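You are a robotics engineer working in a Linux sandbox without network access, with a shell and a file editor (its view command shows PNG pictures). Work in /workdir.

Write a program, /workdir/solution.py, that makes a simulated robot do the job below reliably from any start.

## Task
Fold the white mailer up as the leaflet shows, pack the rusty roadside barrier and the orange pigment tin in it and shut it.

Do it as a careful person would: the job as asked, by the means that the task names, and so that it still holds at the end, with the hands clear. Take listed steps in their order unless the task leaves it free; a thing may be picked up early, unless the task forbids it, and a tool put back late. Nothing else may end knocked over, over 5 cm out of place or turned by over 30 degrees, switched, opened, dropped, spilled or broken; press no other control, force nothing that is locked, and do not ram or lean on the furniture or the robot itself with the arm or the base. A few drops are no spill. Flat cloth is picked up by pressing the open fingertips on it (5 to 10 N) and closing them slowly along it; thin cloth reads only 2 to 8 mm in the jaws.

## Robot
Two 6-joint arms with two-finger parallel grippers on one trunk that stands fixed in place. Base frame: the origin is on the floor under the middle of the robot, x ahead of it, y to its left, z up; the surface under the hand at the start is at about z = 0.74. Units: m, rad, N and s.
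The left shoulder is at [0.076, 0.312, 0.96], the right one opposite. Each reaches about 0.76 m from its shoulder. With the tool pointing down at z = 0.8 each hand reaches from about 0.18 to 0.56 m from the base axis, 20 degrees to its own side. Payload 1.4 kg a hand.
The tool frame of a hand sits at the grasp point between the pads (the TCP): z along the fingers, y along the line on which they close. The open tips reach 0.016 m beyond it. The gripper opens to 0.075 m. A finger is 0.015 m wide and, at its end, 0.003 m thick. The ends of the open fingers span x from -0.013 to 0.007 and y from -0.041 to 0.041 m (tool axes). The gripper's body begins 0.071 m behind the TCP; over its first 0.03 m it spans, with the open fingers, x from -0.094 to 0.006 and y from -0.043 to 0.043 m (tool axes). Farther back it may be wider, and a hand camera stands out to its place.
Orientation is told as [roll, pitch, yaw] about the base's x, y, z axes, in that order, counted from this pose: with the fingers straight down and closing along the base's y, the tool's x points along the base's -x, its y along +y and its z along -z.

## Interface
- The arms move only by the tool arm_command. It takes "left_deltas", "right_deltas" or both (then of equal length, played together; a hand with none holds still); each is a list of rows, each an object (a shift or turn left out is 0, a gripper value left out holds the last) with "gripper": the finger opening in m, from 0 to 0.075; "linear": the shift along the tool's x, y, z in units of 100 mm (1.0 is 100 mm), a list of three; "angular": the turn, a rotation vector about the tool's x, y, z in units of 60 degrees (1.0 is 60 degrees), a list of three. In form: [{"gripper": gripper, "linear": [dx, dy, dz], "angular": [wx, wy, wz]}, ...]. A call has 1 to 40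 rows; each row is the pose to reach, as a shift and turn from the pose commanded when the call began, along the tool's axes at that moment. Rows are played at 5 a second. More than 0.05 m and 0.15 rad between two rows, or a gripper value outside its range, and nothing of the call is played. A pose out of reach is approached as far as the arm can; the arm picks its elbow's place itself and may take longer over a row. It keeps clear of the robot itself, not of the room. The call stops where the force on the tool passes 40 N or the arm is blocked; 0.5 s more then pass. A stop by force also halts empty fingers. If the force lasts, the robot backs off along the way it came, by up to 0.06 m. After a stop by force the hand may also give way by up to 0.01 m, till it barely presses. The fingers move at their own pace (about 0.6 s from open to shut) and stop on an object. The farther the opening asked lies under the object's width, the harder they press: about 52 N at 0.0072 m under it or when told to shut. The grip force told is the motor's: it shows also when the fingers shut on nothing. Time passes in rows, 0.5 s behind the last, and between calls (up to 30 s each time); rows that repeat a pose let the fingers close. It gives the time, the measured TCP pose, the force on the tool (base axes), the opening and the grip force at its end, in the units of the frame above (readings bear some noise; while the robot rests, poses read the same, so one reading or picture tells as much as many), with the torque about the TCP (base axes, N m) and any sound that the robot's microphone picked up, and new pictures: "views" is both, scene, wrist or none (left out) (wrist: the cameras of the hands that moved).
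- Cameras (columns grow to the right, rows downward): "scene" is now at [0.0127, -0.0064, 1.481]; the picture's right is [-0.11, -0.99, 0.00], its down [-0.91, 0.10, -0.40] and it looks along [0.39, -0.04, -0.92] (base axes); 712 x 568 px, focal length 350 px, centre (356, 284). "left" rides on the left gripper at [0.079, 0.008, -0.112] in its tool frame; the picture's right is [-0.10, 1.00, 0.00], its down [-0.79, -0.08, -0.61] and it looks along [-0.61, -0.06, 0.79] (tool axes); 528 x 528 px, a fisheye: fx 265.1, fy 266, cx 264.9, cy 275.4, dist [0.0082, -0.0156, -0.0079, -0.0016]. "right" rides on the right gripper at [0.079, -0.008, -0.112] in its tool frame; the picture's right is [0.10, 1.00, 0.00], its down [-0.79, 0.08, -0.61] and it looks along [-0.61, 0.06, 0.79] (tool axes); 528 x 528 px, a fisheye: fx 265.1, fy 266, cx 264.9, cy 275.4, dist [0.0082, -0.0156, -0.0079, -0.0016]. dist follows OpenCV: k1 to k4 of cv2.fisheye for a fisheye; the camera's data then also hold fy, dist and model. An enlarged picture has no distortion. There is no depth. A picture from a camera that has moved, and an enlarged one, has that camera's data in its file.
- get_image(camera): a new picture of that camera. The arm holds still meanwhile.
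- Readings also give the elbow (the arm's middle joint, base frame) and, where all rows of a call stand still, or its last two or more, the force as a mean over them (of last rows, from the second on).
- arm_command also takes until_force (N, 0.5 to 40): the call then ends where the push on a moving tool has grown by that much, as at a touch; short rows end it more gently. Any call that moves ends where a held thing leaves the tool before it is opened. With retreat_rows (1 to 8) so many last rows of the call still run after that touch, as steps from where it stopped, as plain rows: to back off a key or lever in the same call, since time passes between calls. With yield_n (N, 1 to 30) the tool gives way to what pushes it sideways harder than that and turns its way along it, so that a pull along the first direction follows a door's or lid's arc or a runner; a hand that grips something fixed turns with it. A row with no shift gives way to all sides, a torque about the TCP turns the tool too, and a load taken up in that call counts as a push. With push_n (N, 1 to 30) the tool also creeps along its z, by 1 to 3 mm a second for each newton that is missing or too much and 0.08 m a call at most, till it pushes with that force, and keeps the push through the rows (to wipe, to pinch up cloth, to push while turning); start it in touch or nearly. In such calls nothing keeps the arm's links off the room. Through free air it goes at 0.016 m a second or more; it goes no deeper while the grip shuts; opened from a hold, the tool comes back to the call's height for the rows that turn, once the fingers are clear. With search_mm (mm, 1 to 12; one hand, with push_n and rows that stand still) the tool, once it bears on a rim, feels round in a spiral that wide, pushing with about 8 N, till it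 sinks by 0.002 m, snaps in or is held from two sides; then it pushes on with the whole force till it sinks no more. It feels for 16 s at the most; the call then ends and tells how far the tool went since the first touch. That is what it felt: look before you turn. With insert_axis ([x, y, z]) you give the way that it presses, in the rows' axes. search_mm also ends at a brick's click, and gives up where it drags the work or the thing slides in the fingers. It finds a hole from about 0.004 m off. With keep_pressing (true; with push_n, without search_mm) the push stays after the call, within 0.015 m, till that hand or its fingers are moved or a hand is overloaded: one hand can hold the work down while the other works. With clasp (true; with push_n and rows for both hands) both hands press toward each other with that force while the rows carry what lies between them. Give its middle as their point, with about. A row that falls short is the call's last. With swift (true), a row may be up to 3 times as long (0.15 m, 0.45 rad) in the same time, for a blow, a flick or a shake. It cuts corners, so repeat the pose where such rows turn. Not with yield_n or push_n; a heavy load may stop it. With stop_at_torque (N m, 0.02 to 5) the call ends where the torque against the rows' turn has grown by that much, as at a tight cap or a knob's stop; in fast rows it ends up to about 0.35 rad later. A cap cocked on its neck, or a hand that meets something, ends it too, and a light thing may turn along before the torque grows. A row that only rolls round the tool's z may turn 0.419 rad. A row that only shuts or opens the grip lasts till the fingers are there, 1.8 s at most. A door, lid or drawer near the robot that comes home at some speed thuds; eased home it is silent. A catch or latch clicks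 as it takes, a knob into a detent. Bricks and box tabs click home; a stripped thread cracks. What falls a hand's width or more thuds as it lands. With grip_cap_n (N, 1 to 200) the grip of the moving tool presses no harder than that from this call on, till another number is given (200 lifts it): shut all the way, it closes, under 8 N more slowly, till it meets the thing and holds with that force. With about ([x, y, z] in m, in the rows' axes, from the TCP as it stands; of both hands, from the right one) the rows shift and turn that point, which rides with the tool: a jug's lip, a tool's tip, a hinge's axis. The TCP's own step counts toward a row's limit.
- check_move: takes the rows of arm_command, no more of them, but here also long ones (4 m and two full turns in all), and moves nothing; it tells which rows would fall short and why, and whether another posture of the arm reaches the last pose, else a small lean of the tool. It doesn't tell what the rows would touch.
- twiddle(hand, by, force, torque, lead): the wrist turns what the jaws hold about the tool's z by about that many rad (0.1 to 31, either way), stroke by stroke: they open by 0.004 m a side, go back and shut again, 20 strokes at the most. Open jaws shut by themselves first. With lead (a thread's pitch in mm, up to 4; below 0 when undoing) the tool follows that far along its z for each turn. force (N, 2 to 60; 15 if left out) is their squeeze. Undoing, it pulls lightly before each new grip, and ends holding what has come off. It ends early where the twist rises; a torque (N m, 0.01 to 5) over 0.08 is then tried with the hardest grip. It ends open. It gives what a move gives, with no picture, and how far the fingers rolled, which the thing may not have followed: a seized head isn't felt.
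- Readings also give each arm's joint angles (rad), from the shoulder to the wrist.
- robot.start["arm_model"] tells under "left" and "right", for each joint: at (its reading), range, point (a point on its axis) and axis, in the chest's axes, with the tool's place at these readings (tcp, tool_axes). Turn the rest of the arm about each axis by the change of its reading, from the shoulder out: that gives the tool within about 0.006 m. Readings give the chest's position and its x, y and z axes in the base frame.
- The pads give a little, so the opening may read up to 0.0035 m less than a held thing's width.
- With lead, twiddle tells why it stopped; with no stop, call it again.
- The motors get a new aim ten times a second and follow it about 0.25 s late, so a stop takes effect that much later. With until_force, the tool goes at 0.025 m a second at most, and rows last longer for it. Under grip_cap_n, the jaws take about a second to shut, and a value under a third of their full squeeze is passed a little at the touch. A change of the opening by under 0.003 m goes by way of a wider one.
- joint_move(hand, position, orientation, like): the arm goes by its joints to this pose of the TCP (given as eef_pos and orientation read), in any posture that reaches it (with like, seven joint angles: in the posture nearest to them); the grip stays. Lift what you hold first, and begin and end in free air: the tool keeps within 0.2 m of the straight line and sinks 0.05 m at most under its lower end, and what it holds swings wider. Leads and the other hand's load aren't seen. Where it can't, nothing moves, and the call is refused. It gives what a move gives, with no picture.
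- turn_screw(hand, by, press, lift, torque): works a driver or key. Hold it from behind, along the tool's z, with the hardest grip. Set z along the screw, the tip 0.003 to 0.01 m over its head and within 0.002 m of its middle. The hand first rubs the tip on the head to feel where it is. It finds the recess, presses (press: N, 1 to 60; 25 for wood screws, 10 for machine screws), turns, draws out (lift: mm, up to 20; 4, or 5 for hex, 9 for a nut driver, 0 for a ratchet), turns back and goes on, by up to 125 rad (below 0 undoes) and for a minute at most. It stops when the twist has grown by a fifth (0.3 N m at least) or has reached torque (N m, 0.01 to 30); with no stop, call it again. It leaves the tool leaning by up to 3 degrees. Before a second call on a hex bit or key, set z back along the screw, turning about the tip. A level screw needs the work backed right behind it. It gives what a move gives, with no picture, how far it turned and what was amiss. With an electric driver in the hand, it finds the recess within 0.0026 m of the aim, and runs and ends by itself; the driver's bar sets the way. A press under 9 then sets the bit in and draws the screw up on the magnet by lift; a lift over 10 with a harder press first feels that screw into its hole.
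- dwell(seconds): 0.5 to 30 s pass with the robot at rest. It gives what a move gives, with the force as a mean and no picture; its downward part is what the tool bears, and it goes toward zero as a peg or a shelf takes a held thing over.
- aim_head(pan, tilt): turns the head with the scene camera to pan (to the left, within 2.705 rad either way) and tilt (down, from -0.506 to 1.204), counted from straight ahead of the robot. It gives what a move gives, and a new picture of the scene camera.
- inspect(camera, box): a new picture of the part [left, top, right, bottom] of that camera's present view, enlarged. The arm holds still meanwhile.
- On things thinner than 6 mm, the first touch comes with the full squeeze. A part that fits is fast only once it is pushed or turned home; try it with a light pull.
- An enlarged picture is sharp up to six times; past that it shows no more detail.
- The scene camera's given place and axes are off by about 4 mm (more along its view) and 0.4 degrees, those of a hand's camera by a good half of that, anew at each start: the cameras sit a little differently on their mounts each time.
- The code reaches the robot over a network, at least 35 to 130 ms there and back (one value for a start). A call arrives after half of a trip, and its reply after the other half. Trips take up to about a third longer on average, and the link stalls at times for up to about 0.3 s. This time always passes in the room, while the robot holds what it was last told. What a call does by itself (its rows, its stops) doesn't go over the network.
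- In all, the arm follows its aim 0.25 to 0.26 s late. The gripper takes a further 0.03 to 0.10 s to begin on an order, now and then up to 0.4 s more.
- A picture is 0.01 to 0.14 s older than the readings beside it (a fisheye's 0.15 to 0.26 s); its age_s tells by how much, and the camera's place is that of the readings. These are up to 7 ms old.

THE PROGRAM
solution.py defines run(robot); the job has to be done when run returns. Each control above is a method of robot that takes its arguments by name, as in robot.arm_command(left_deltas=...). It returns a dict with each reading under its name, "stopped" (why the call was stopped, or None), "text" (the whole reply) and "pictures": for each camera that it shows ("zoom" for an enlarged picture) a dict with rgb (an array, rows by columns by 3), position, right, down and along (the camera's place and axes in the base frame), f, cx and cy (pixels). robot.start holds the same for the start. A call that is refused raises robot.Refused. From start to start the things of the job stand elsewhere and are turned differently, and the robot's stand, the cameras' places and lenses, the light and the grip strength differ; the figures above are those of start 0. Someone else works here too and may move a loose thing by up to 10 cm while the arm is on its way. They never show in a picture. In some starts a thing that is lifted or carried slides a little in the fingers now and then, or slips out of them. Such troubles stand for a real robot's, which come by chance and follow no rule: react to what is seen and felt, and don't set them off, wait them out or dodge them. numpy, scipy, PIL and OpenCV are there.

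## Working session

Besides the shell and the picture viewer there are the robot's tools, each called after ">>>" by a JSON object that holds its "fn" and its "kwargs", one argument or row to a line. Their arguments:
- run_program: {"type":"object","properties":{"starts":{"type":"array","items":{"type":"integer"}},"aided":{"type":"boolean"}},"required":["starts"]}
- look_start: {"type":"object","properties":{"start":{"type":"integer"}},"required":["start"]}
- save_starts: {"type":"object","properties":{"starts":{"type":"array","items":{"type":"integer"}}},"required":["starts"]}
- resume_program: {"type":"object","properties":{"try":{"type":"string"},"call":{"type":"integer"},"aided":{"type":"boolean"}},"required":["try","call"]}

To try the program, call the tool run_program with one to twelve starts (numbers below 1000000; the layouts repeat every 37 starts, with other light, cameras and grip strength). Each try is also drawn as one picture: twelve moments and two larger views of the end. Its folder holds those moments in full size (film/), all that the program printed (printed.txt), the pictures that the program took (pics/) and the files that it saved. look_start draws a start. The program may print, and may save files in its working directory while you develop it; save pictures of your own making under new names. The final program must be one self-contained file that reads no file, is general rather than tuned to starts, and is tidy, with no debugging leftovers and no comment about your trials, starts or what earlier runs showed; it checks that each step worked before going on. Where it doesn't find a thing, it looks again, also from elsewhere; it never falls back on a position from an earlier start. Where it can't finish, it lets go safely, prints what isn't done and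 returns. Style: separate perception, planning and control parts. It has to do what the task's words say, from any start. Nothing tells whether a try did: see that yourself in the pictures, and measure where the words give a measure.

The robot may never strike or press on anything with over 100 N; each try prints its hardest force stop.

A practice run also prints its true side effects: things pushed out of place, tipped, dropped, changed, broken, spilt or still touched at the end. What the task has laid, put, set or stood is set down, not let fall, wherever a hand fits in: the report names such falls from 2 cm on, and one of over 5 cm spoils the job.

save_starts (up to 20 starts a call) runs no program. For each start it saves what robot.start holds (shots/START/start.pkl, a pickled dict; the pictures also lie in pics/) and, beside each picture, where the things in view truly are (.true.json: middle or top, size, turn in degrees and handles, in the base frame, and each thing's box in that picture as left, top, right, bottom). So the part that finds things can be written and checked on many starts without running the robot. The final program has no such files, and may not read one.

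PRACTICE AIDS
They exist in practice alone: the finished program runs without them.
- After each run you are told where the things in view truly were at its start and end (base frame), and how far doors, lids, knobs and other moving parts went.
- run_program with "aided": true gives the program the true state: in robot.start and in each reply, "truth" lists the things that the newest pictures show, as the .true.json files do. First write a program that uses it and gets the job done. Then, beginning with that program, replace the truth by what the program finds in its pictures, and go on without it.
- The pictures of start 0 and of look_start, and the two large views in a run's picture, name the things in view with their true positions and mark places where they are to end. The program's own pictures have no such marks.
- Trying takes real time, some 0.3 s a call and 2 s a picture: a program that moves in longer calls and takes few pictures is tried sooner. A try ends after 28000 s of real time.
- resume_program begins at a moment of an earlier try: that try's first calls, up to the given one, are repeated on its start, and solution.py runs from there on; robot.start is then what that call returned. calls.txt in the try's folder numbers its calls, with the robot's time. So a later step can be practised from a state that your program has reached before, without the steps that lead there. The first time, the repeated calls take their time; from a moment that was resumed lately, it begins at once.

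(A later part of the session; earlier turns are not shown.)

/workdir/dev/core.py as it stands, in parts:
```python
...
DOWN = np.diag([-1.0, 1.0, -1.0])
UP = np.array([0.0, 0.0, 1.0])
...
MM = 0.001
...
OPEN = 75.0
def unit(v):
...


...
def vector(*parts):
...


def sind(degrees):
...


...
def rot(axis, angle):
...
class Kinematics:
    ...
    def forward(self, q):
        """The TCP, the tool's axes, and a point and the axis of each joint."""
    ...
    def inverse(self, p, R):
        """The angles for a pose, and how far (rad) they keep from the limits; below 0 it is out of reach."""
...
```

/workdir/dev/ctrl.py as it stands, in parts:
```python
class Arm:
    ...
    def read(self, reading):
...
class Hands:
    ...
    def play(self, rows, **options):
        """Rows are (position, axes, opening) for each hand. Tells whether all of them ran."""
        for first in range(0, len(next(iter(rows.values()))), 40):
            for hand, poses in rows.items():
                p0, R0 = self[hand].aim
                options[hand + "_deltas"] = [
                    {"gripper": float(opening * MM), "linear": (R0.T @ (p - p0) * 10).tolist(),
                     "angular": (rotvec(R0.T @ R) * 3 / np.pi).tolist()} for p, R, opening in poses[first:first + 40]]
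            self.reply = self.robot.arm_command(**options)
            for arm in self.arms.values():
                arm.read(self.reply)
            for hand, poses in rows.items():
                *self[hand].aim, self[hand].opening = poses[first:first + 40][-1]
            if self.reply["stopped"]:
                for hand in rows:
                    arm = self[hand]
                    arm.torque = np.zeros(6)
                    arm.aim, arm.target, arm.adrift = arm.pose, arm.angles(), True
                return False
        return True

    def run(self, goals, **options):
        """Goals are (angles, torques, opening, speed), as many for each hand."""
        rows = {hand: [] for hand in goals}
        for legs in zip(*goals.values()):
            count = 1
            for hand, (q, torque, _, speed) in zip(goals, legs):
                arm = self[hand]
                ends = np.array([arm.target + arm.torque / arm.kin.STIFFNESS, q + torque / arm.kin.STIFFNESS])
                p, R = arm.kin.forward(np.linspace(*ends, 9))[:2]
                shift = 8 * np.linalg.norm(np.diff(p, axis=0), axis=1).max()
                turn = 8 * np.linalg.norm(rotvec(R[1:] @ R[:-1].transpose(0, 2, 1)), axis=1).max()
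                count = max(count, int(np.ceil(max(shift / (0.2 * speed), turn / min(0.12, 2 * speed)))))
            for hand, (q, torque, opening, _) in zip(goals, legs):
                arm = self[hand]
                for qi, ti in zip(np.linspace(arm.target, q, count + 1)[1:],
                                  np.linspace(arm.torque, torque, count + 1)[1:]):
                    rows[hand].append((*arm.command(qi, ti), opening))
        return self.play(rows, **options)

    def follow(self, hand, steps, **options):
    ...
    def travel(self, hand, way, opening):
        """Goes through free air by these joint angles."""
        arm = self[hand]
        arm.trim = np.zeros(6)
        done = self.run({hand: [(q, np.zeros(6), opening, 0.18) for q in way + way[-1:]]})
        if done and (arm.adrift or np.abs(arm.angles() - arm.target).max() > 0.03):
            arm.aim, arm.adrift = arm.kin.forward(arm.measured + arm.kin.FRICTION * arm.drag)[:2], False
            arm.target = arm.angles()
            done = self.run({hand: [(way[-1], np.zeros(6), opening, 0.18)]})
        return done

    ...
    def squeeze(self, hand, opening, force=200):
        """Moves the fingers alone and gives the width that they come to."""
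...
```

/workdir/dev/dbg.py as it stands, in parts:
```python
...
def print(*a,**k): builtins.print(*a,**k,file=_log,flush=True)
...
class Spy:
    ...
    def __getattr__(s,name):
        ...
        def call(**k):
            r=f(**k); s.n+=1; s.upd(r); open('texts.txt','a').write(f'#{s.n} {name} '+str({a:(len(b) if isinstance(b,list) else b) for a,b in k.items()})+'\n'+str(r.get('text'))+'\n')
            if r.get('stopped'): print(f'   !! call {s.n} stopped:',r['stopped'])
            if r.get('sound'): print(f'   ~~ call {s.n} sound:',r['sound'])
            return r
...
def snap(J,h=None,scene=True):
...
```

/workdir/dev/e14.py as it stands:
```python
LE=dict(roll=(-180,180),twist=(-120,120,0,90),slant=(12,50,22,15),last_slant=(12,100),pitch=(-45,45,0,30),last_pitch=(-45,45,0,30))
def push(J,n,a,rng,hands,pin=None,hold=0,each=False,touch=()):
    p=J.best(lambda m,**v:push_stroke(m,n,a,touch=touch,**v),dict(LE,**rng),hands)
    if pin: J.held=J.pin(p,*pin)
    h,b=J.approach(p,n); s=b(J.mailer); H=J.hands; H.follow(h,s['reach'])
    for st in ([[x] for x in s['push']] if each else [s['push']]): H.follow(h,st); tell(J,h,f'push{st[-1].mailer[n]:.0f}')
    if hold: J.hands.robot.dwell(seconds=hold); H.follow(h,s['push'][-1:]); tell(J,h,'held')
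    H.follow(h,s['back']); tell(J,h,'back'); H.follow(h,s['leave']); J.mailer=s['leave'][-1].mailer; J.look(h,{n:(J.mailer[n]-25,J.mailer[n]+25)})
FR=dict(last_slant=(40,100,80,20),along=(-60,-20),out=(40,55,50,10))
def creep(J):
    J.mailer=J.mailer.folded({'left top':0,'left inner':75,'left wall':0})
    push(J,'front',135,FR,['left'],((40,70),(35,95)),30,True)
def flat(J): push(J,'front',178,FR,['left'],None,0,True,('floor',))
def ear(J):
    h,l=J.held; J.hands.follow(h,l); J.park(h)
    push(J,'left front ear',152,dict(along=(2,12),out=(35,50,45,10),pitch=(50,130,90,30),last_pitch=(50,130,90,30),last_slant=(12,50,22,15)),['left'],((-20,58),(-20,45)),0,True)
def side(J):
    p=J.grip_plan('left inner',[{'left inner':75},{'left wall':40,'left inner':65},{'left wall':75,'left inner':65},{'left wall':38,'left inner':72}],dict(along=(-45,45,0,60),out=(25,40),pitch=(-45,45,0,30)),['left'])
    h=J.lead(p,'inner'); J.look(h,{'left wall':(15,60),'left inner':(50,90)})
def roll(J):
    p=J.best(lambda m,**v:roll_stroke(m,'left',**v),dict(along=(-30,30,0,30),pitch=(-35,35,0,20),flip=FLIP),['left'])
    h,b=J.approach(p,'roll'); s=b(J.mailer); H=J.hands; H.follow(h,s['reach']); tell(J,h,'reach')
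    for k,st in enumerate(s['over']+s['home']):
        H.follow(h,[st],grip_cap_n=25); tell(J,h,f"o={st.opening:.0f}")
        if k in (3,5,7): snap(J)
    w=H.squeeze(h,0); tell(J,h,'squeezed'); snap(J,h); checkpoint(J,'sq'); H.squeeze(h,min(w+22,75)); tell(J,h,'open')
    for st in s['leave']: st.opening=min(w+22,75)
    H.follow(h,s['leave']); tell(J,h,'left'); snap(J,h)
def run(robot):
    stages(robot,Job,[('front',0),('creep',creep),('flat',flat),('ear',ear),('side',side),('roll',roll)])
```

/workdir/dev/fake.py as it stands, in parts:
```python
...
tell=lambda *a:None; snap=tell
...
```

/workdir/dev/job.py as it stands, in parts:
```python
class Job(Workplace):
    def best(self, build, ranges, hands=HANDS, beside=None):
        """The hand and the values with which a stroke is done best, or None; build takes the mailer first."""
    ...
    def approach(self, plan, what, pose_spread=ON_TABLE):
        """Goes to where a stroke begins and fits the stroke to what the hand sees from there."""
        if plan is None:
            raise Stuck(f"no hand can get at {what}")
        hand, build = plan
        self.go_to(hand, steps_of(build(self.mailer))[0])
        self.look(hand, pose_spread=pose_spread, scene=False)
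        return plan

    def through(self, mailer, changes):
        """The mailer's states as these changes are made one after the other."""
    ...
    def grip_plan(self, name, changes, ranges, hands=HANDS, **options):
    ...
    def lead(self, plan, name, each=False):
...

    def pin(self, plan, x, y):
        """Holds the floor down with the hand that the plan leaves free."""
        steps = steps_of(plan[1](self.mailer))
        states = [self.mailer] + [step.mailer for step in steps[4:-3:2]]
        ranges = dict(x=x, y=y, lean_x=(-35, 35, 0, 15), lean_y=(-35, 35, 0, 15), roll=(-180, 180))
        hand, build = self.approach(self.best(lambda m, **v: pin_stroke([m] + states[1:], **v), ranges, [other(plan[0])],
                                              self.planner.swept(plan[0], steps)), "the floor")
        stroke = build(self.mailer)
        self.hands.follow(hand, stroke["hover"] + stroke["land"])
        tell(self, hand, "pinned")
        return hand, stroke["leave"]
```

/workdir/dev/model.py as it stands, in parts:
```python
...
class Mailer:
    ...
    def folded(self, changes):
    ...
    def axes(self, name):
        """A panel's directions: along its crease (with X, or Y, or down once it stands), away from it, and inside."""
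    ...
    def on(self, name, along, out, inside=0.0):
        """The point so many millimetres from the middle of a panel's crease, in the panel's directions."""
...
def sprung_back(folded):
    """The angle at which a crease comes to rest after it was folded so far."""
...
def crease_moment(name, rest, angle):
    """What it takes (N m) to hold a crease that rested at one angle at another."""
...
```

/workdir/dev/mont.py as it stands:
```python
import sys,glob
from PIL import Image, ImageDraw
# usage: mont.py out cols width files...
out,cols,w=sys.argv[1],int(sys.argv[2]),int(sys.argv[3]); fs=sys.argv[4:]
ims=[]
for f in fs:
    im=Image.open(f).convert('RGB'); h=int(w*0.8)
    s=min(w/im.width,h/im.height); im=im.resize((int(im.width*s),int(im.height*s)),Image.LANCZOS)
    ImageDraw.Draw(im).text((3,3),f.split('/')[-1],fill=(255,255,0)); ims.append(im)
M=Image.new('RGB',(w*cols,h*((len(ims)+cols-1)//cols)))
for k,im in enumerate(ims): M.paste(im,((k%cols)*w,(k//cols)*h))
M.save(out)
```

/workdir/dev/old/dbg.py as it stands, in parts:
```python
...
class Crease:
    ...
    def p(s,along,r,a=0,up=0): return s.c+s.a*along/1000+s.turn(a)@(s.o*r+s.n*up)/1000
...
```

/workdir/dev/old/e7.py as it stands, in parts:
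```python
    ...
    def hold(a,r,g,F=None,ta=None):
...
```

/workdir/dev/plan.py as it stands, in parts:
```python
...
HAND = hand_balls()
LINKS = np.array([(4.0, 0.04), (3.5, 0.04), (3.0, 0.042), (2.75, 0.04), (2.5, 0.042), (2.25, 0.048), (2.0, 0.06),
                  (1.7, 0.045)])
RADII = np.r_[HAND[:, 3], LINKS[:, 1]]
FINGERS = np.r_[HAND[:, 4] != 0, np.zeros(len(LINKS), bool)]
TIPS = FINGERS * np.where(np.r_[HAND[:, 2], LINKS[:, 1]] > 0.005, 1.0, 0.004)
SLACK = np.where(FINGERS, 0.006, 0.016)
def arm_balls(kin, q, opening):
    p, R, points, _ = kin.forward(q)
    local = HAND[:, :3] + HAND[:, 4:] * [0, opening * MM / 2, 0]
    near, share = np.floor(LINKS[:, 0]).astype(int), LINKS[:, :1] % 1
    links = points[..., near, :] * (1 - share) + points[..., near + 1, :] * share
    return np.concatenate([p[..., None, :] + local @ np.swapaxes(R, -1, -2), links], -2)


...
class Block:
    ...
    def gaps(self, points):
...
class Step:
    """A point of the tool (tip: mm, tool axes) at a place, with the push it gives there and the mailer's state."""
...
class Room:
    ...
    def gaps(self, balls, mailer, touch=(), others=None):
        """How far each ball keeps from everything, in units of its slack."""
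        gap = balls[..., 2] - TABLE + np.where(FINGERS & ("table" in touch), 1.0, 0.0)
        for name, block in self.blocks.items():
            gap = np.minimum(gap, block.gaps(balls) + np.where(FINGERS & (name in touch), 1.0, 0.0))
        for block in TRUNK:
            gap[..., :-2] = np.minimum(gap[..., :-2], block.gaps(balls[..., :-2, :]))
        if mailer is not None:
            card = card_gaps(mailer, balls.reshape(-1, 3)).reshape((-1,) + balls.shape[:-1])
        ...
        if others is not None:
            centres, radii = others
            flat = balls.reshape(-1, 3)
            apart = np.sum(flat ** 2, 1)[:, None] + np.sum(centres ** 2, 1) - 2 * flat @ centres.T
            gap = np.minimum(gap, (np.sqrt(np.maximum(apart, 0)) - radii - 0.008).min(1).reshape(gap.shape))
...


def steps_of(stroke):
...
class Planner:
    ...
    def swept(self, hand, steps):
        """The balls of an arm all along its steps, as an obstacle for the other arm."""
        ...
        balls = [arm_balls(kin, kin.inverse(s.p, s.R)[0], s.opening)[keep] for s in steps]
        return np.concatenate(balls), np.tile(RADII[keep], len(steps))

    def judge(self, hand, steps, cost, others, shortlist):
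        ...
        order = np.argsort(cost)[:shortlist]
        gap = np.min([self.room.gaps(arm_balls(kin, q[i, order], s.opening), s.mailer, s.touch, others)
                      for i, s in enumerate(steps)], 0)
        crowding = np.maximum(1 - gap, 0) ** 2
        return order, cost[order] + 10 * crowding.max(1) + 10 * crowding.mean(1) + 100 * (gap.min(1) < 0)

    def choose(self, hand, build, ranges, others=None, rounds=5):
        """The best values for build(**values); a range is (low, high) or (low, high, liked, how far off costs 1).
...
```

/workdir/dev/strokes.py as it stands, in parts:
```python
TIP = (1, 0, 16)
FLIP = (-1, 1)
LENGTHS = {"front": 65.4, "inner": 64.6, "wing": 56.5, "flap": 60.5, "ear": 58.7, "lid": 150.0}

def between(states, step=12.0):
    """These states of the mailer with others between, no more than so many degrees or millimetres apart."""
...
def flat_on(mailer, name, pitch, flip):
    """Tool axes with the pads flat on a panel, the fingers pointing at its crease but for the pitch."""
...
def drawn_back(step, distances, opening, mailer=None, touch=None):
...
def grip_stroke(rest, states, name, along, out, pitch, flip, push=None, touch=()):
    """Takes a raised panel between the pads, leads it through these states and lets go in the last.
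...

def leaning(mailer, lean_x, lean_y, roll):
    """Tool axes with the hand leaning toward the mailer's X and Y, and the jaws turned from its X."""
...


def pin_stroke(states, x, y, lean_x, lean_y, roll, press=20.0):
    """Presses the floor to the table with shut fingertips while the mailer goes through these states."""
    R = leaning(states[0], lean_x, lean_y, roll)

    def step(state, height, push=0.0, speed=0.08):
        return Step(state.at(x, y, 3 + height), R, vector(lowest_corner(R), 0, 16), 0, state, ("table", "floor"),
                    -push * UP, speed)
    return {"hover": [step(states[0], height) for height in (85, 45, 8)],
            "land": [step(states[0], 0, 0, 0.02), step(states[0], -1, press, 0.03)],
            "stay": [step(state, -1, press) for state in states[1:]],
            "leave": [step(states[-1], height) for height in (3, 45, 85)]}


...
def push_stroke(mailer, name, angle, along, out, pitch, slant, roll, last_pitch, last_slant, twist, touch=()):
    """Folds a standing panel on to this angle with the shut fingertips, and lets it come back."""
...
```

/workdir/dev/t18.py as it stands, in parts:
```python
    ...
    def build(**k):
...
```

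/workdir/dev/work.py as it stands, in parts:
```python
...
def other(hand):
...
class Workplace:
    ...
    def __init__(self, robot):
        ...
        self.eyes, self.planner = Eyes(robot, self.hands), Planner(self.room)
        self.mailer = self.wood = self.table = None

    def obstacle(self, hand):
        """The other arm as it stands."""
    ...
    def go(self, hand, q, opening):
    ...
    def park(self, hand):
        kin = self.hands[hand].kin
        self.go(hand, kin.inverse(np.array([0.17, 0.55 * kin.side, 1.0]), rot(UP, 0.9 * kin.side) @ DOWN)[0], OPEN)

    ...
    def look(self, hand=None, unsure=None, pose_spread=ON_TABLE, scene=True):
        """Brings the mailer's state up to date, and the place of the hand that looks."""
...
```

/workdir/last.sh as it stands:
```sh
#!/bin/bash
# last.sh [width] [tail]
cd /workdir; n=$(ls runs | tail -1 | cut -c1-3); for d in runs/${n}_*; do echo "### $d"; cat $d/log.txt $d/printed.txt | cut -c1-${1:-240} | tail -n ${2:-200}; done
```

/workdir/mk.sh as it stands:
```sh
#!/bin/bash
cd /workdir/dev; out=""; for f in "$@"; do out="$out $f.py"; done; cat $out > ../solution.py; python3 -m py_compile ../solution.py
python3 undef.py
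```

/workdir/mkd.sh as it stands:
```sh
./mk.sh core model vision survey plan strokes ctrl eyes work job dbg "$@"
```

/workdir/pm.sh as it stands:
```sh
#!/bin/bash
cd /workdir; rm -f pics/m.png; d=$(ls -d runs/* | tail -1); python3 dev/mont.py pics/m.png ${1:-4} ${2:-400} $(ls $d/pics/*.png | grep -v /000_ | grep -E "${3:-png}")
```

```bash
cd /workdir
python3 - <<'E'
s=open('dev/plan.py').read()
s=s.replace(s[s.index("LINKS = np.array"):s.index("FINGERS =")],'''LINKS = np.array([(4, 0, 0, 36), (4, -30, 0, 38), (4, -9, 63, 40), (3, 0, 0, 48), (3, -55, 15, 45), (3, -115, 38, 48),
                  (3, -197, 34, 58), (2, 0, 0, 56), (2, -90, 0, 44)]) * [1, MM, MM, MM]
RADII = np.r_[HAND[:, 3], LINKS[:, 3]]
''').replace("np.r_[HAND[:, 2], LINKS[:, 1]] > 0.005","np.r_[HAND[:, 2], LINKS[:, 3]] > 0.005")
s=s.replace('''    p, R, points, _ = kin.forward(q)
''','''    p, R, points, axes = kin.forward(q)
''').replace(s[s.index("    near, share = np.floor"):s.index("    return np.concatenate([p[..., None, :] + local")],'''    end = LINKS[:, 0].astype(int)
    along = unit(points[..., end, :] - points[..., end - 1, :])
    links = points[..., end, :] + along * LINKS[:, 1:2] + np.cross(along, axes[..., 1:2, :]) * LINKS[:, 2:3]
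''')
s=s.replace("gap[..., :-2] = np.minimum(gap[..., :-2], block.gaps(balls[..., :-2, :]))","gap[..., :-3] = np.minimum(gap[..., :-3], block.gaps(balls[..., :-3, :]))")
open('dev/plan.py','w').write(s)
s=open('dev/ctrl.py').read()
s=s.replace('''            if self.reply["stopped"]:''','''            if self.reply["stopped"] or "out of reach" in self.reply["text"]:''').replace("turn / min(0.12, 2 * speed)","turn / min(0.1, 2 * speed)").replace("opening, 0.18)","opening, 0.16)")
open('dev/ctrl.py','w').write(s)
s=open('dev/dbg.py').read()
s=s.replace("            if r.get('sound')","            if 'out of reach' in r.get('text',''): print(f'   !! call {s.n}',[l for l in r['text'].split('\\n') if 'out of reach' in l][0][45:])\n            if r.get('sound')")
open('dev/dbg.py','w').write(s)
s=open('dev/work.py').read()
s=s.replace("self.mailer = self.wood = self.table = None","self.mailer = self.wood = self.table = self.pinning = None")
s=s.replace('''        self.go(hand, kin.inverse(np.array([0.17, 0.55 * kin.side, 1.0]), rot(UP, 0.9 * kin.side) @ DOWN)[0], OPEN)''','''        q = kin.inverse(np.array([0.17, 0.55 * kin.side, 1.0]), rot(UP, 0.9 * kin.side) @ DOWN)[0]
        if np.abs(q - self.hands[hand].target).max() > 0.2:
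            self.go(hand, q, OPEN)''')
open('dev/work.py','w').write(s)
s=open('dev/job.py').read()
s=s.replace('''        hand, build = plan
        self.go_to''','''        hand, build = plan
        if not self.pinning:
            self.park(other(hand))
        self.go_to''')
s=s.replace('''        return hand, stroke["leave"]
''','''        self.pinning = hand, stroke["leave"]

    def unpin(self):
        if self.pinning:
            self.hands.follow(*self.pinning)
        self.pinning = None
''')
open('dev/job.py','w').write(s)
s=open('dev/e14.py').read()
s=s.replace("if pin: J.held=J.pin(p,*pin)","J.pin(p,*pin)").replace("{n:(J.mailer[n]-25,J.mailer[n]+25)})","{n:(J.mailer[n]-25,J.mailer[n]+25)}); J.unpin()")
s=s.replace("def creep(J):\n","def creep(J):\n    J.pinning=None\n").replace("['left'],None,0,True,('floor',))","['left'],((30,70),(35,95)),0,True,('floor',))").replace("    h,l=J.held; J.hands.follow(h,l); J.park(h)\n","")
s=s.replace("    h=J.lead(p,'inner');","    J.pin(p,(-20,58),(-20,45)); h=J.lead(p,'inner');")
s=s.replace("flip=FLIP),['left'])\n    h,b=J.approach(p,'roll')","flip=FLIP),['left'],J.obstacle('left'))\n    h,b=J.approach(p,'roll')")
s=s.replace("FR=dict(last_slant=(40,100,80,20),along=(-60,-20)","FR=dict(last_slant=(40,100,80,20),along=(-70,-20,-50,20)")
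open('dev/e14.py','w').write(s)
E
./mkd.sh e14;  WHY=5 python3 dev/fake.py $(cat resume.txt)
```

```text
>> creep
  plan L 3.7 roll=-5 twist=-25 slant=12 last_slant=75 pitch=-21 last_pitch=10 along=-34 out=47 0.9s
  plan R 1.9 x=52 y=45 lean_x=16 lean_y=-13 roll=106 3.7s
== creep call 171 t=45 real=6
>> flat
  plan L 2.6 roll=-17 twist=1 slant=13 last_slant=71 pitch=-19 last_pitch=-13 along=-30 out=54 0.9s
  plan R 211.0 x=69 y=43 lean_x=35 lean_y=-33 roll=139 4.9s
hover:  cam/arm:-2.1,  cam/arm:-1.4,  cam/arm:-2.0
land:  cam/arm:-1.6,  cam/arm:-1.5
stay:  cam/arm:-1.5,  cam/arm:-1.5,  cam/arm:-1.5,  cam/arm:-1.5,  cam/arm:-1.5
leave:  cam/arm:-1.7,  cam/arm:-1.4,  cam/arm:-2.1
Traceback (most recent call last):
  File "<string>", line 1475, in stages
  File "<string>", line 1501, in flat
  File "<string>", line 1491, in push
  File "<string>", line 1381, in pin
  File "<string>", line 1319, in approach
sol.Stuck: no hand can get at the floor
```

```bash
cd /workdir; python3 - <<'E'
s=open('dev/strokes.py').read()
s=s.replace('''def leaning(''','''def flatten_stroke(mailer, name, along, out, pitch, flip, start=72, swap=125, end=178):
    """Leads a wall past upright in a grip, presses it down with the outer fingertip and leads it back."""
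    rest, after = mailer[name], sprung_back(end)

    def bearing(state, rested):
        inside = state.axes(name)[2]
        steep = unit(inside - UP)
        return steep * crease_moment(name, rested, state[name]) / (np.mean(out) * MM * (steep @ inside))

    def gripped(angles, rested):
        return grip_stroke(mailer, between([mailer.folded({name: a}) for a in angles], 15), name, along, out, pitch, flip,
                           lambda state: max(bearing(state, rested)[2] + 8, 0) * -UP + bearing(state, rested))

    def step(angle, slant, opening, rested):
        state = mailer.folded({name: angle})
        R = flat_on(mailer.folded({name: angle - slant}), name, pitch * (1 - slant / 90), flip)
        return Step(state.on(name, along, out, -1.5), R, vector(1, -np.sign(flip) * opening / 2, 16), opening, state,
                    (name, "floor", "table"), bearing(state, rested))
    way = [(swap, (swap - 87) * i / 4, 3 + 8 * i) for i in range(1, 5)]
    way += [(a, a - 87, 35) for a in np.linspace(swap, end, 5)[1:]]
    up, down = gripped((start, swap), rest), gripped((swap, after), after)
    up["lead"][-1].push = down["lead"][0].push = up["lead"][-2].push
    return {"reach": up["reach"], "lead": up["lead"], "press": [step(*w, rest) for w in way],
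            "ease": [step(*w, after) for w in way[-2::-1]] + down["lead"][:1], "back": down["lead"][1:],
            "leave": down["leave"]}


def leaning(''')
open('dev/strokes.py','w').write(s)
s=open('dev/e14.py').read()
s=s.replace(s[s.index("def creep"):s.index("def ear")],'''def flat(J):
    J.pinning=None; J.mailer=J.mailer.folded({'left top':0,'left inner':75,'left wall':0}); n='front'; H=J.hands
    h,b=J.approach(J.best(lambda m,**v:flatten_stroke(m,n,**v),dict(along=(-60,60,0,30),out=(38,45),pitch=(-30,30,0,20),flip=FLIP),['left']),n)
    s=b(J.mailer); H.follow(h,s['reach']+[]); H.follow(h,s['lead'][:1]); H.squeeze(h,0); H.follow(h,s['lead'][1:]); tell(J,h,'led')
    H.follow(h,s['press'][:4]); tell(J,h,'swap')
    for st in s['press'][4:]: H.follow(h,[st]); tell(J,h,f'press{st.mailer[n]:.0f}')
    snap(J,h); H.follow(h,s['ease'][:4]); tell(J,h,'ease'); H.follow(h,s['ease'][4:]); tell(J,h,'regrip'); H.follow(h,s['back']); tell(J,h,'back'); H.follow(h,s['leave'])
    J.mailer=s['leave'][-1].mailer; J.look(h,{n:(70,110)})
''').replace("('creep',creep),","")
open('dev/e14.py','w').write(s)
E
./mkd.sh e14;  WHY=5 python3 dev/fake.py $(cat resume.txt)
```

```text
>> flat
  plan L 0.0 along=-2 out=39 pitch=4 flip=1 1.6s
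== flat call 170 t=25 real=2
>> ear
  plan L 2.4 roll=150 twist=57 slant=29 last_slant=19 pitch=96 last_pitch=107 along=6 out=45 0.9s
  plan R 0.3 x=33 y=-18 lean_x=5 lean_y=-7 roll=124 5.7s
== ear call 187 t=69 real=9
>> side
  plan L 0.3 along=-3 out=26 pitch=16 flip=-0 1.0s
  plan R 180.1 x=44 y=9 lean_x=35 lean_y=-27 roll=-41 5.7s
hover:  body/arm:-1.5,  link/arm:-1.2,  finger/front:-1.5
land:  finger/front:-1.5,  finger/front:-1.5
stay:  finger/front:-1.5,  finger/front:-1.5,  finger/front:-1.5,  finger/front:-1.5,  finger/front:-1.5,  finger/front:-1.5
leave:  finger/front:-1.5,  link/arm:-1.2,  body/arm:-1.5
Traceback (most recent call last):
  File "<string>", line 1502, in stages
  File "<string>", line 1536, in side
  File "<string>", line 1408, in pin
  File "<string>", line 1346, in approach
sol.Stuck: no hand can get at the floor
```

```bash
cd /workdir; sed -i "s/{'left wall':40,'left inner':65},{'left wall':75,'left inner':65},{'left wall':38,'left inner':72}/{'left wall':25,'left inner':62},{'left wall':60,'left inner':62},{'left wall':28,'left inner':72}/" dev/e14.py; ./mkd.sh e14;  WHY=5 python3 dev/fake.py $(cat resume.txt)
```

```text
>> flat
  plan L 0.0 along=-2 out=39 pitch=4 flip=1 1.7s
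== flat call 170 t=25 real=2
>> ear
  plan L 2.4 roll=150 twist=57 slant=29 last_slant=19 pitch=96 last_pitch=107 along=6 out=45 0.8s
  plan R 0.3 x=33 y=-18 lean_x=5 lean_y=-7 roll=124 5.5s
== ear call 187 t=69 real=8
>> side
  plan L 0.0 along=-0 out=39 pitch=-0 flip=-0 0.8s
  plan R 2.1 x=49 y=20 lean_x=21 lean_y=-4 roll=125 5.0s
== side call 196 t=95 real=14
>> roll
  plan L 0.0 along=-0 pitch=0 flip=-1 1.1s
== sq call 207 t=111 real=15
== roll call 209 t=115 real=15
```

>>> {"fn": "resume_program", "kwargs": {
  "try": "024_start2",
  "call": 156,
  "aided": true
}}

```text
start 2: the program ran to its end; ended at 336 s after 19 calls; force stops 0; side effects: none; picture: runs/032_start2/film.png
truly, at the start (base frame, m): white mailer middle [0.426, 0.18, 0.741], turned -42.0 degrees; rusty roadside barrier middle [0.4, -0.359, 0.752], turned 166.0 degrees; white mailer inside top [0.429, 0.183, 0.743], turned -42.0 degrees; orange pigment tin middle [0.401, -0.219, 0.749], turned 87.0 degrees; white mailer right front ear middle [0.454, 0.03, 0.741], turned to -0.0 degrees (shut 90.0, open 0.0); white mailer left inner wall middle [0.277, 0.317, 0.741], turned to 0.0 degrees (shut 90.0, open 0.0); white mailer left wall top middle [0.303, 0.293, 0.741], turned to 0.0 degrees (shut 90.0, open 0.0); white mailer left back ear middle [0.398, 0.331, 0.741], turned to 0.0 degrees (shut 90.0, open 0.0); white mailer left outer wall middle [0.329, 0.269, 0.741], turned to 0.0 degrees (shut 90.0, open 0.0); mailer leaflet middle [0.687, -0.216, 0.873], turned -95.0 degrees; white mailer front wall middle [0.363, 0.111, 0.741], turned to 0.0 degrees (shut 90.0, open 0.0); white mailer left lid wing middle [0.47, 0.394, 0.741], turned to 0.0 degrees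 (shut 90.0, open 0.0); white mailer right inner wall middle [0.576, 0.044, 0.741], turned to 0.0 degrees (shut 90.0, open 0.0); white mailer right wall top middle [0.549, 0.068, 0.741], turned to 0.0 degrees (shut 90.0, open 0.0); white mailer right outer wall middle [0.523, 0.092, 0.741], turned to 0.0 degrees (shut 90.0, open 0.0); white mailer left front ear middle [0.273, 0.194, 0.741], turned to -0.0 degrees (shut 90.0, open 0.0)
truly, at the end (base frame, m): white mailer middle [0.4, 0.141, 0.742], turned -73.0 degrees; rusty roadside barrier middle [0.4, -0.359, 0.752], turned 166.0 degrees; white mailer inside top [0.404, 0.143, 0.743], turned -73.0 degrees; orange pigment tin middle [0.401, -0.219, 0.749], turned 87.0 degrees; white mailer front wall middle [0.329, 0.12, 0.771], turned to 66.9 degrees (shut 90.0, open 0.0); white mailer left front ear middle [0.294, 0.237, 0.77], turned to -0.1 degrees (shut 90.0, open 0.0); white mailer right front ear middle [0.365, 0.003, 0.77], turned to -0.1 degrees (shut 90.0, open 0.0); white mailer left outer wall middle [0.362, 0.267, 0.742], turned to -0.0 degrees (shut 90.0, open 0.0); white mailer right outer wall middle [0.438, 0.016, 0.742], turned to 0.0 degrees (shut 90.0, open 0.0); white mailer back wall middle [0.49, 0.169, 0.742], turned to -0.0 degrees (shut 90.0, open 0.0); white mailer left inner wall middle [0.348, 0.313, 0.772], turned to 74.0 degrees (shut 90.0, open 0.0); white mailer left wall top middle [0.352, 0.301, 0.742], turned to 0.1 degrees (shut 90.0, open 0.0); white mailer right wall top middle [0.448, -0.018, 0.742], turned to -0.0 degrees (shut 90.0, open 0.0); white mailer left back ear middle [0.453, 0.285, 0.742], turned to 0.4 degrees (shut 90.0, open 0.0); white mailer right back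 ear middle [0.524, 0.051, 0.742], turned to 0.9 degrees (shut 90.0, open 0.0); white mailer right inner wall middle [0.458, -0.052, 0.742], turned to 0.0 degrees (shut 90.0, open 0.0)
truly, parts that move: white mailer right front ear turns from 90 (shut) to 0 (open) degrees: -0 at the start, -0.1 to -0 on the way, -0.1 at the end; white mailer left inner wall turns from 90 (shut) to 0 (open) degrees: 0 at the start, 0 to 74.6 on the way, 74 at the end; white mailer left wall top turns from 90 (shut) to 0 (open) degrees: 0 at the start, 0 to 0.1 on the way, 0.1 at the end; white mailer left back ear turns from 90 (shut) to 0 (open) degrees: 0 at the start, 0 to 0.4 on the way, 0.4 at the end; white mailer left outer wall turns from 90 (shut) to 0 (open) degrees: 0 at the start, 0 to 0.3 on the way, -0 at the end; white mailer front wall turns from 90 (shut) to 0 (open) degrees: 0 at the start, 0 to 120.4 on the way, 66.9 at the end; white mailer left lid wing turns from 90 (shut) to 0 (open) degrees: 0 at the start, 0 to 0 on the way, 0 at the end; white mailer right inner wall turns from 90 (shut) to 0 (open) degrees: 0 at the start, 0 to 0 on the way, 0 at the end
```

```bash
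cd /workdir; ./last.sh; ./pm.sh 4 400
```

```text
### runs/032_start2
>> flat
  plan L 0.0 along=-2 out=39 pitch=4 flip=1
  [158] look 330/338 [-0.   0.  -0.4] front=66 Linner=74 @389.0,133.0,-74.6 | front=67 Linner=75 @387,139,-74
  [162] led L tip[-3, -25, 35] err[-1, 13, 2] w=2.4 F[-2, -6, 10] | front=120 Linner=74 @407,142,-73
  [163] swap L tip[3, 3, 25] err[4, 24, -10] w=35.4 F[3, 3, -2] | front=67 Linner=74 @467,152,-74
  [164] press138 L tip[1, 3, 16] err[3, 18, -13] w=35.4 F[-2, -3, 2] | front=67 Linner=74 @467,152,-74
  [165] press152 L tip[0, 1, 4] err[1, 11, -18] w=35.4 F[0, -2, 2] | front=67 Linner=74 @467,152,-74
  [166] press165 L tip[0, 2, 3] err[2, 8, -11] w=35.4 F[-1, -2, 6] | front=67 Linner=74 @467,152,-74
  [167] press178 L tip[1, 1, 2] err[2, 7, -3] w=35.4 F[-2, -2, 12] | front=67 Linner=74 @467,152,-74
  [170] ease L tip[0, -10, 30] err[2, 12, -5] w=35.4 F[2, 3, -1] | front=66 Linner=74 @464,153,-75
  [171] regrip L tip[5, 0, 23] err[7, 37, -9] w=2.7 F[-5, -8, 9] | front=114 Linner=74 @444,144,-75
  [172] back L tip[0, -52, 40] err[1, 5, 0] w=2.7 F[2, 2, -1] | front=91 back=2 Linner=74 @395,140,-74 z12 tilt5
  [175] look 402/431 [ 0.   0.  -1.7] front=66 Linner=75 Lwing=2 Rwing=2 @401.9,138.8,-73.8 | front=67 Linner=74 @400,141,-73
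== flat call 175 t=336 real=56
>> ear
  plan L 128.0 roll=-10 twist=101 slant=13 last_slant=25 pitch=109 last_pitch=59 along=11 out=39
Traceback (most recent call last):
  File "solution.py", line 1502, in stages
    print('>>',n); f(J); checkpoint(J,n)
                   ~^^^
  File "solution.py", line 1533, in ear
    push(J,'left front ear',152,dict(along=(2,12),out=(35,50,45,10),pitch=(50,130,90,30),last_pitch=(50,130,90,30),last_slant=(12,50,22,15)),['left'],((-20,58),(-20,45)),0,True)
    ~~~~^^^^^^^^^^^^^^^^^^^^^^^^^^^^^^^^^^^^^^^^^^^^^^^^^^^^^^^^^^^^^^^^^^^^^^^^^^^^^^^^^^^^^^^^^^^^^^^^^^^^^^^^^^^^^^^^^^^^^^^^^^^^^^^^^^^^^^^^^^^^^^^^^^^^^^^^^^^^^^^^^^^^^^^^^
  File "solution.py", line 1518, in push
    J.pin(p,*pin)
    ~~~~~^^^^^^^^
  File "solution.py", line 1405, in pin
    steps = steps_of(plan[1](self.mailer))
                     ~~~~^^^
TypeError: 'NoneType' object is not subscriptable
```

```bash
cd /workdir
python3 - <<'E'
s=open('dev/strokes.py').read()
s=s.replace(s[s.index("def flatten_stroke"):s.index("def leaning(")],'''def flatten_stroke(mailer, name, along, out, pitch, flip, lean=0.0, start=72, end=178):
    """Leads a wall upright in a grip, presses it on down with the outer fingertip and lets it come back."""
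    rest, after = mailer[name], sprung_back(end)

    def step(angle, rested):
        state, slant = mailer.folded({name: angle}), angle - 88
        opening = 3 + (LENGTHS[name] + 8 - np.min(out)) * sind(slant)
        R = flat_on(mailer.folded({name: 88}), name, pitch * (1 - slant / 180), flip)
        push = state.axes(name)[2] * max(crease_moment(name, rested, angle), 0) / (np.mean(out) * MM)
        return Step(state.on(name, along, out, -1.5), R, vector(1, -np.sign(flip) * opening / 2, 16), opening, state,
                    (name, "floor", "table"), push)
    up = grip_stroke(mailer, [mailer.folded({name: a}) for a in (start, 88)], name, along, out, pitch, flip)
    ease = [step(a, after) for a in np.linspace(end, after, 5)[1:]]
    return {"reach": up["reach"], "lead": up["lead"], "press": [step(a, rest) for a in np.linspace(88, end, 7)[1:]],
            "ease": ease, "leave": drawn_back(ease[-1], (0, 25, 55), 36)}


''').replace("flip, lean=0.0, start","flip, start")
s=s.replace('''state, ("table", "floor"),''','''state, ("table", *FLAT),''').replace('FLIP = (-1, 1)\n','FLIP = (-1, 1)\n').replace('''    R = leaning(states[0], lean_x, lean_y, roll)
''','''    R = leaning(states[0], lean_x, lean_y, roll)
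    flat = [name for name in ("floor", "back", "left wall", "right wall") if all(s[name] < 5 for s in states)]
''').replace('("table", *FLAT)','("table", *flat)')
open('dev/strokes.py','w').write(s)
s=open('dev/plan.py').read()
s=s.replace('''        return np.concatenate(balls), np.tile(RADII[keep], len(steps))''','''        balls, radii = np.concatenate(balls), np.tile(RADII[keep], len(steps))
        distinct = np.unique(np.round(np.c_[balls, radii] / 0.014), axis=0, return_index=True)[1]
        return balls[distinct], radii[distinct]''')
s=s.replace('''            centres, radii = others
            flat = balls.reshape(-1, 3)
''','''            centres, radii, flat = (v.astype(np.float32) for v in (*others, balls.reshape(-1, 3)))
''')
s=s.replace('''        gap = np.min([self.room.gaps(arm_balls(kin, q[i, order], s.opening), s.mailer, s.touch, others)
                      for i, s in enumerate(steps)], 0)''','''        gap = np.min([self.room.gaps(arm_balls(kin, q[i, order], s.opening), s.mailer, s.touch,
                                     None if i and np.array_equal(q[i], q[i - 1]) else others)
                      for i, s in enumerate(steps)], 0)''')
open('dev/plan.py','w').write(s)
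s=open('dev/job.py').read()
s=s.replace(s[s.index("    def pin(self"):s.index("    def unpin")],'''    def pinned(self, build, ranges, hand, x, y):
        """Plans a stroke together with the other hand's hold on the floor, and takes up that hold."""
        spots = dict(x=x, y=y, lean_x=(-35, 35, 0, 20), lean_y=(-35, 35, 0, 20), roll=(-180, 180))
        tried, beside = [], None
        while len(tried) < 4 and all(plan[0] > 12 for plan in tried):
            cost, values = self.planner.choose(hand, lambda **v: build(self.mailer, **v), ranges, beside)
            steps = steps_of(build(self.mailer, **values))
            states = [step.mailer for step in steps[4:-3:2]]
            more, spot = self.planner.choose(other(hand), lambda **v: pin_stroke([self.mailer] + states, **v), spots,
                                             self.planner.swept(hand, steps))
            beside = self.planner.swept(other(hand), pin_stroke([self.mailer], **spot)["land"])
            tried.append((cost + more, values, spot))
        cost, values, spot = min(tried, key=lambda plan: plan[0])
        self.approach((other(hand), lambda m: pin_stroke([m], **spot)) if cost < 100 else None, "the floor")
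        stroke = pin_stroke([self.mailer], **spot)
        self.hands.follow(other(hand), stroke["hover"] + stroke["land"])
        tell(self, other(hand), "pinned")
        self.pinning = other(hand), stroke["leave"]
        return hand, lambda mailer, **more: build(mailer, **values, **more)

''')
open('dev/job.py','w').write(s)
s=open('dev/e14.py').read()
s=s.replace('''    p=J.best(lambda m,**v:push_stroke(m,n,a,touch=touch,**v),dict(LE,**rng),hands)
    J.pin(p,*pin)
''','''    p=J.pinned(lambda m,**v:push_stroke(m,n,a,touch=touch,**v),dict(LE,**rng),hands[0],*pin)
''')
s=s.replace(s[s.index("    h,b=J.approach(J.best(lambda m,**v:flatten"):s.index("def ear")],'''    h,b=J.approach(J.pinned(lambda m,**v:flatten_stroke(m,n,**v),dict(along=(-70,0,-20,40),out=(38,45),pitch=(-35,35,0,30),flip=FLIP),'left',(20,80),(22,55)),n)
    s=b(J.mailer); H.follow(h,s['reach']+[]); H.follow(h,s['lead'][:1]); H.squeeze(h,0); H.follow(h,s['lead'][1:]); tell(J,h,'led')
    for st in s['press']: H.follow(h,[st]); tell(J,h,f'press{st.mailer[n]:.0f}')
    snap(J,h); H.follow(h,s['ease']); tell(J,h,'ease'); H.follow(h,s['leave'])
    J.mailer=s['leave'][-1].mailer; J.look(h,{n:(70,110)}); J.unpin()
''')
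s=s.replace(s[s.index("    p=J.grip_plan('left inner'"):s.index("h=J.lead(p,'inner')")],'''    ch=[{'left inner':75},{'left wall':25,'left inner':62},{'left wall':60,'left inner':62},{'left wall':28,'left inner':72}]
    p=J.pinned(lambda m,**v:grip_stroke(m,J.through(m,ch),'left inner',**v),dict(along=(-45,45,0,60),out=(25,40),pitch=(-45,45,0,30),flip=FLIP),'left',(-20,58),(-20,45))
    ''')
open('dev/e14.py','w').write(s)
E
./mkd.sh e14;  WHY=8 python3 dev/fake.py $(cat resume.txt)
```

```text
>> flat
  plan L 0.0 along=-21 out=42 pitch=-1 flip=0 1.0s
  plan R 135.0 x=77 y=29 lean_x=33 lean_y=-35 roll=145 1.2s
hover:  cam/arm:-0.7,  cam/arm:-0.5,  cam/arm:0.0
land:  cam/arm:0.2,  cam/arm:0.3
stay:  cam/arm:0.3,  cam/arm:0.3,  body/right front ear:0.2,  cam/arm:0.3,  cam/arm:0.3,  cam/arm:0.3
leave:  cam/arm:0.1,  cam/arm:-0.5,  cam/arm:-0.7
  plan L 0.0 along=-24 out=38 pitch=2 flip=1 1.4s
  plan R 120.0 x=80 y=51 lean_x=35 lean_y=-7 roll=156 1.6s
hover:  cam/arm:-0.3, ., .
land: ., .
stay: ., ., ., ., ., .
leave: ., .,  cam/arm:-0.3
  plan L 0.0 along=-20 out=39 pitch=0 flip=1 1.1s
  plan R 139.2 x=80 y=47 lean_x=35 lean_y=-32 roll=146 1.5s
hover:  body/arm:-0.8,  cam/arm:0.0,  cam/arm:0.6
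land: ., .
stay: ., ., ., ., ., .
leave:  cam/arm:0.7,  cam/arm:0.0,  body/arm:-0.8
  plan L 0.0 along=-20 out=43 pitch=1 flip=1 1.3s
  plan R 136.5 x=80 y=55 lean_x=34 lean_y=-16 roll=155 1.4s
hover:  body/arm:-0.8,  body/arm:0.4, .
land: ., .
stay: ., ., ., ., ., .
leave: .,  body/arm:0.4,  body/arm:-0.8
Traceback (most recent call last):
  File "<string>", line 1503, in stages
  File "<string>", line 1526, in flat
  File "<string>", line 1409, in pinned
  File "<string>", line 1339, in approach
sol.Stuck: no hand can get at the floor
```

```bash
cd /workdir; python3 - <<'E'
s=open('dev/strokes.py').read()
s=s.replace('''    return {"hover": [step(states[0], height) for height in (85, 45, 8)],''','''    return {"hover": drawn_back(step(states[0], 8), (60, 25, 0), 0),''').replace('''            "leave": [step(states[-1], height) for height in (3, 45, 85)]}''','''            "leave": drawn_back(step(states[-1], 5), (0, 25, 60), 0)}''')
open('dev/strokes.py','w').write(s)
s=open('dev/job.py').read()
s=s.replace('''            beside = self.planner.swept(other(hand), pin_stroke([self.mailer], **spot)["land"])''','''            beside = self.planner.swept(other(hand), steps_of(pin_stroke([self.mailer], **spot)))''')
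open('dev/job.py','w').write(s)
E
./mkd.sh e14;  WHY=8 python3 dev/fake.py $(cat resume.txt)
```

```text
>> flat
  plan L 0.0 along=-21 out=42 pitch=-1 flip=0 1.0s
  plan R 3.8 x=80 y=43 lean_x=35 lean_y=-8 roll=-180 1.6s
== flat call 173 t=48 real=4
>> ear
  plan L 1.9 roll=156 twist=15 slant=29 last_slant=24 pitch=106 last_pitch=92 along=10 out=40 1.0s
  plan R 0.2 x=52 y=-18 lean_x=8 lean_y=1 roll=118 1.6s
== ear call 190 t=91 real=6
>> side
  plan L 0.0 along=0 out=35 pitch=0 flip=-0 0.8s
  plan R 0.8 x=54 y=24 lean_x=18 lean_y=-3 roll=129 1.4s
== side call 199 t=117 real=9
>> roll
  plan L 0.0 along=-1 pitch=0 flip=-0 0.9s
== sq call 210 t=133 real=10
== roll call 212 t=137 real=10
```

>>> {"fn": "resume_program", "kwargs": {
  "try": "024_start2",
  "call": 156,
  "aided": true
}}

```text
start 2: the program ran to its end; ended at 463 s after 80 calls; force stops 0; side effects: order box is still touched; picture: runs/033_start2/film.png
truly, at the start (base frame, m): white mailer middle [0.426, 0.18, 0.741], turned -42.0 degrees; rusty roadside barrier middle [0.4, -0.359, 0.752], turned 166.0 degrees; white mailer inside top [0.429, 0.183, 0.743], turned -42.0 degrees; orange pigment tin middle [0.401, -0.219, 0.749], turned 87.0 degrees; white mailer right front ear middle [0.454, 0.03, 0.741], turned to -0.0 degrees (shut 90.0, open 0.0); white mailer left inner wall middle [0.277, 0.317, 0.741], turned to 0.0 degrees (shut 90.0, open 0.0); white mailer left wall top middle [0.303, 0.293, 0.741], turned to 0.0 degrees (shut 90.0, open 0.0); white mailer left back ear middle [0.398, 0.331, 0.741], turned to 0.0 degrees (shut 90.0, open 0.0); white mailer left outer wall middle [0.329, 0.269, 0.741], turned to 0.0 degrees (shut 90.0, open 0.0); mailer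 leaflet middle [0.687, -0.216, 0.873], turned -95.0 degrees; white mailer front wall middle [0.363, 0.111, 0.741], turned to 0.0 degrees (shut 90.0, open 0.0); white mailer left lid wing middle [0.47, 0.394, 0.741], turned to 0.0 degrees (shut 90.0, open 0.0); white mailer right inner wall middle [0.576, 0.044, 0.741], turned to 0.0 degrees (shut 90.0, open 0.0); white mailer right wall top middle [0.549, 0.068, 0.741], turned to 0.0 degrees (shut 90.0, open 0.0); white mailer right outer wall middle [0.523, 0.092, 0.741], turned to 0.0 degrees (shut 90.0, open 0.0); white mailer left front ear middle [0.273, 0.194, 0.741], turned to -0.0 degrees (shut 90.0, open 0.0)
truly, at the end (base frame, m): white mailer middle [0.394, 0.144, 0.741], turned -77.0 degrees; rusty roadside barrier middle [0.4, -0.359, 0.752], turned 166.0 degrees; white mailer inside top [0.398, 0.145, 0.743], turned -77.0 degrees; orange pigment tin middle [0.401, -0.219, 0.749], turned 87.0 degrees; white mailer left inner wall middle [0.369, 0.253, 0.813], turned to 76.6 degrees (shut 90.0, open 0.0); white mailer left wall top middle [0.363, 0.281, 0.795], turned to 26.0 degrees (shut 90.0, open 0.0); white mailer right outer wall middle [0.422, 0.016, 0.742], turned to 0.1 degrees (shut 90.0, open 0.0); white mailer front wall middle [0.329, 0.129, 0.773], turned to 81.7 degrees (shut 90.0, open 0.0); white mailer left front ear middle [0.335, 0.229, 0.776], turned to 88.4 degrees (shut 90.0, open 0.0); white mailer left outer wall middle [0.367, 0.26, 0.767], turned to 50.9 degrees (shut 90.0, open 0.0); white mailer right front ear middle [0.34, 0.011, 0.77], turned to -33.8 degrees (shut 90.0, open 0.0); white mailer right wall top middle [0.43, -0.019, 0.742], turned to -0.1 degrees (shut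 90.0, open 0.0); white mailer back wall middle [0.486, 0.165, 0.742], turned to 0.0 degrees (shut 90.0, open 0.0); white mailer right back ear middle [0.511, 0.045, 0.742], turned to 0.5 degrees (shut 90.0, open 0.0); white mailer right inner wall middle [0.438, -0.053, 0.742], turned to -0.0 degrees (shut 90.0, open 0.0); white mailer left back ear middle [0.457, 0.284, 0.742], turned to 0.4 degrees (shut 90.0, open 0.0)
truly, parts that move: white mailer right front ear turns from 90 (shut) to 0 (open) degrees: -0 at the start, -52 to -0 on the way, -33.8 at the end; white mailer left inner wall turns from 90 (shut) to 0 (open) degrees: 0 at the start, 0 to 132 on the way, 76.6 at the end; white mailer left wall top turns from 90 (shut) to 0 (open) degrees: 0 at the start, 0 to 54.7 on the way, 26 at the end; white mailer left back ear turns from 90 (shut) to 0 (open) degrees: 0 at the start, 0 to 0.4 on the way, 0.4 at the end; white mailer left outer wall turns from 90 (shut) to 0 (open) degrees: 0 at the start, 0 to 90.6 on the way, 50.9 at the end; white mailer front wall turns from 90 (shut) to 0 (open) degrees: 0 at the start, 0 to 154.1 on the way, 81.7 at the end; white mailer left lid wing turns from 90 (shut) to 0 (open) degrees: 0 at the start, 0 to 0 on the way, 0 at the end; white mailer right inner wall turns from 90 (shut) to 0 (open) degrees: 0 at the start, 0 to 0 on the way, -0 at the end
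```

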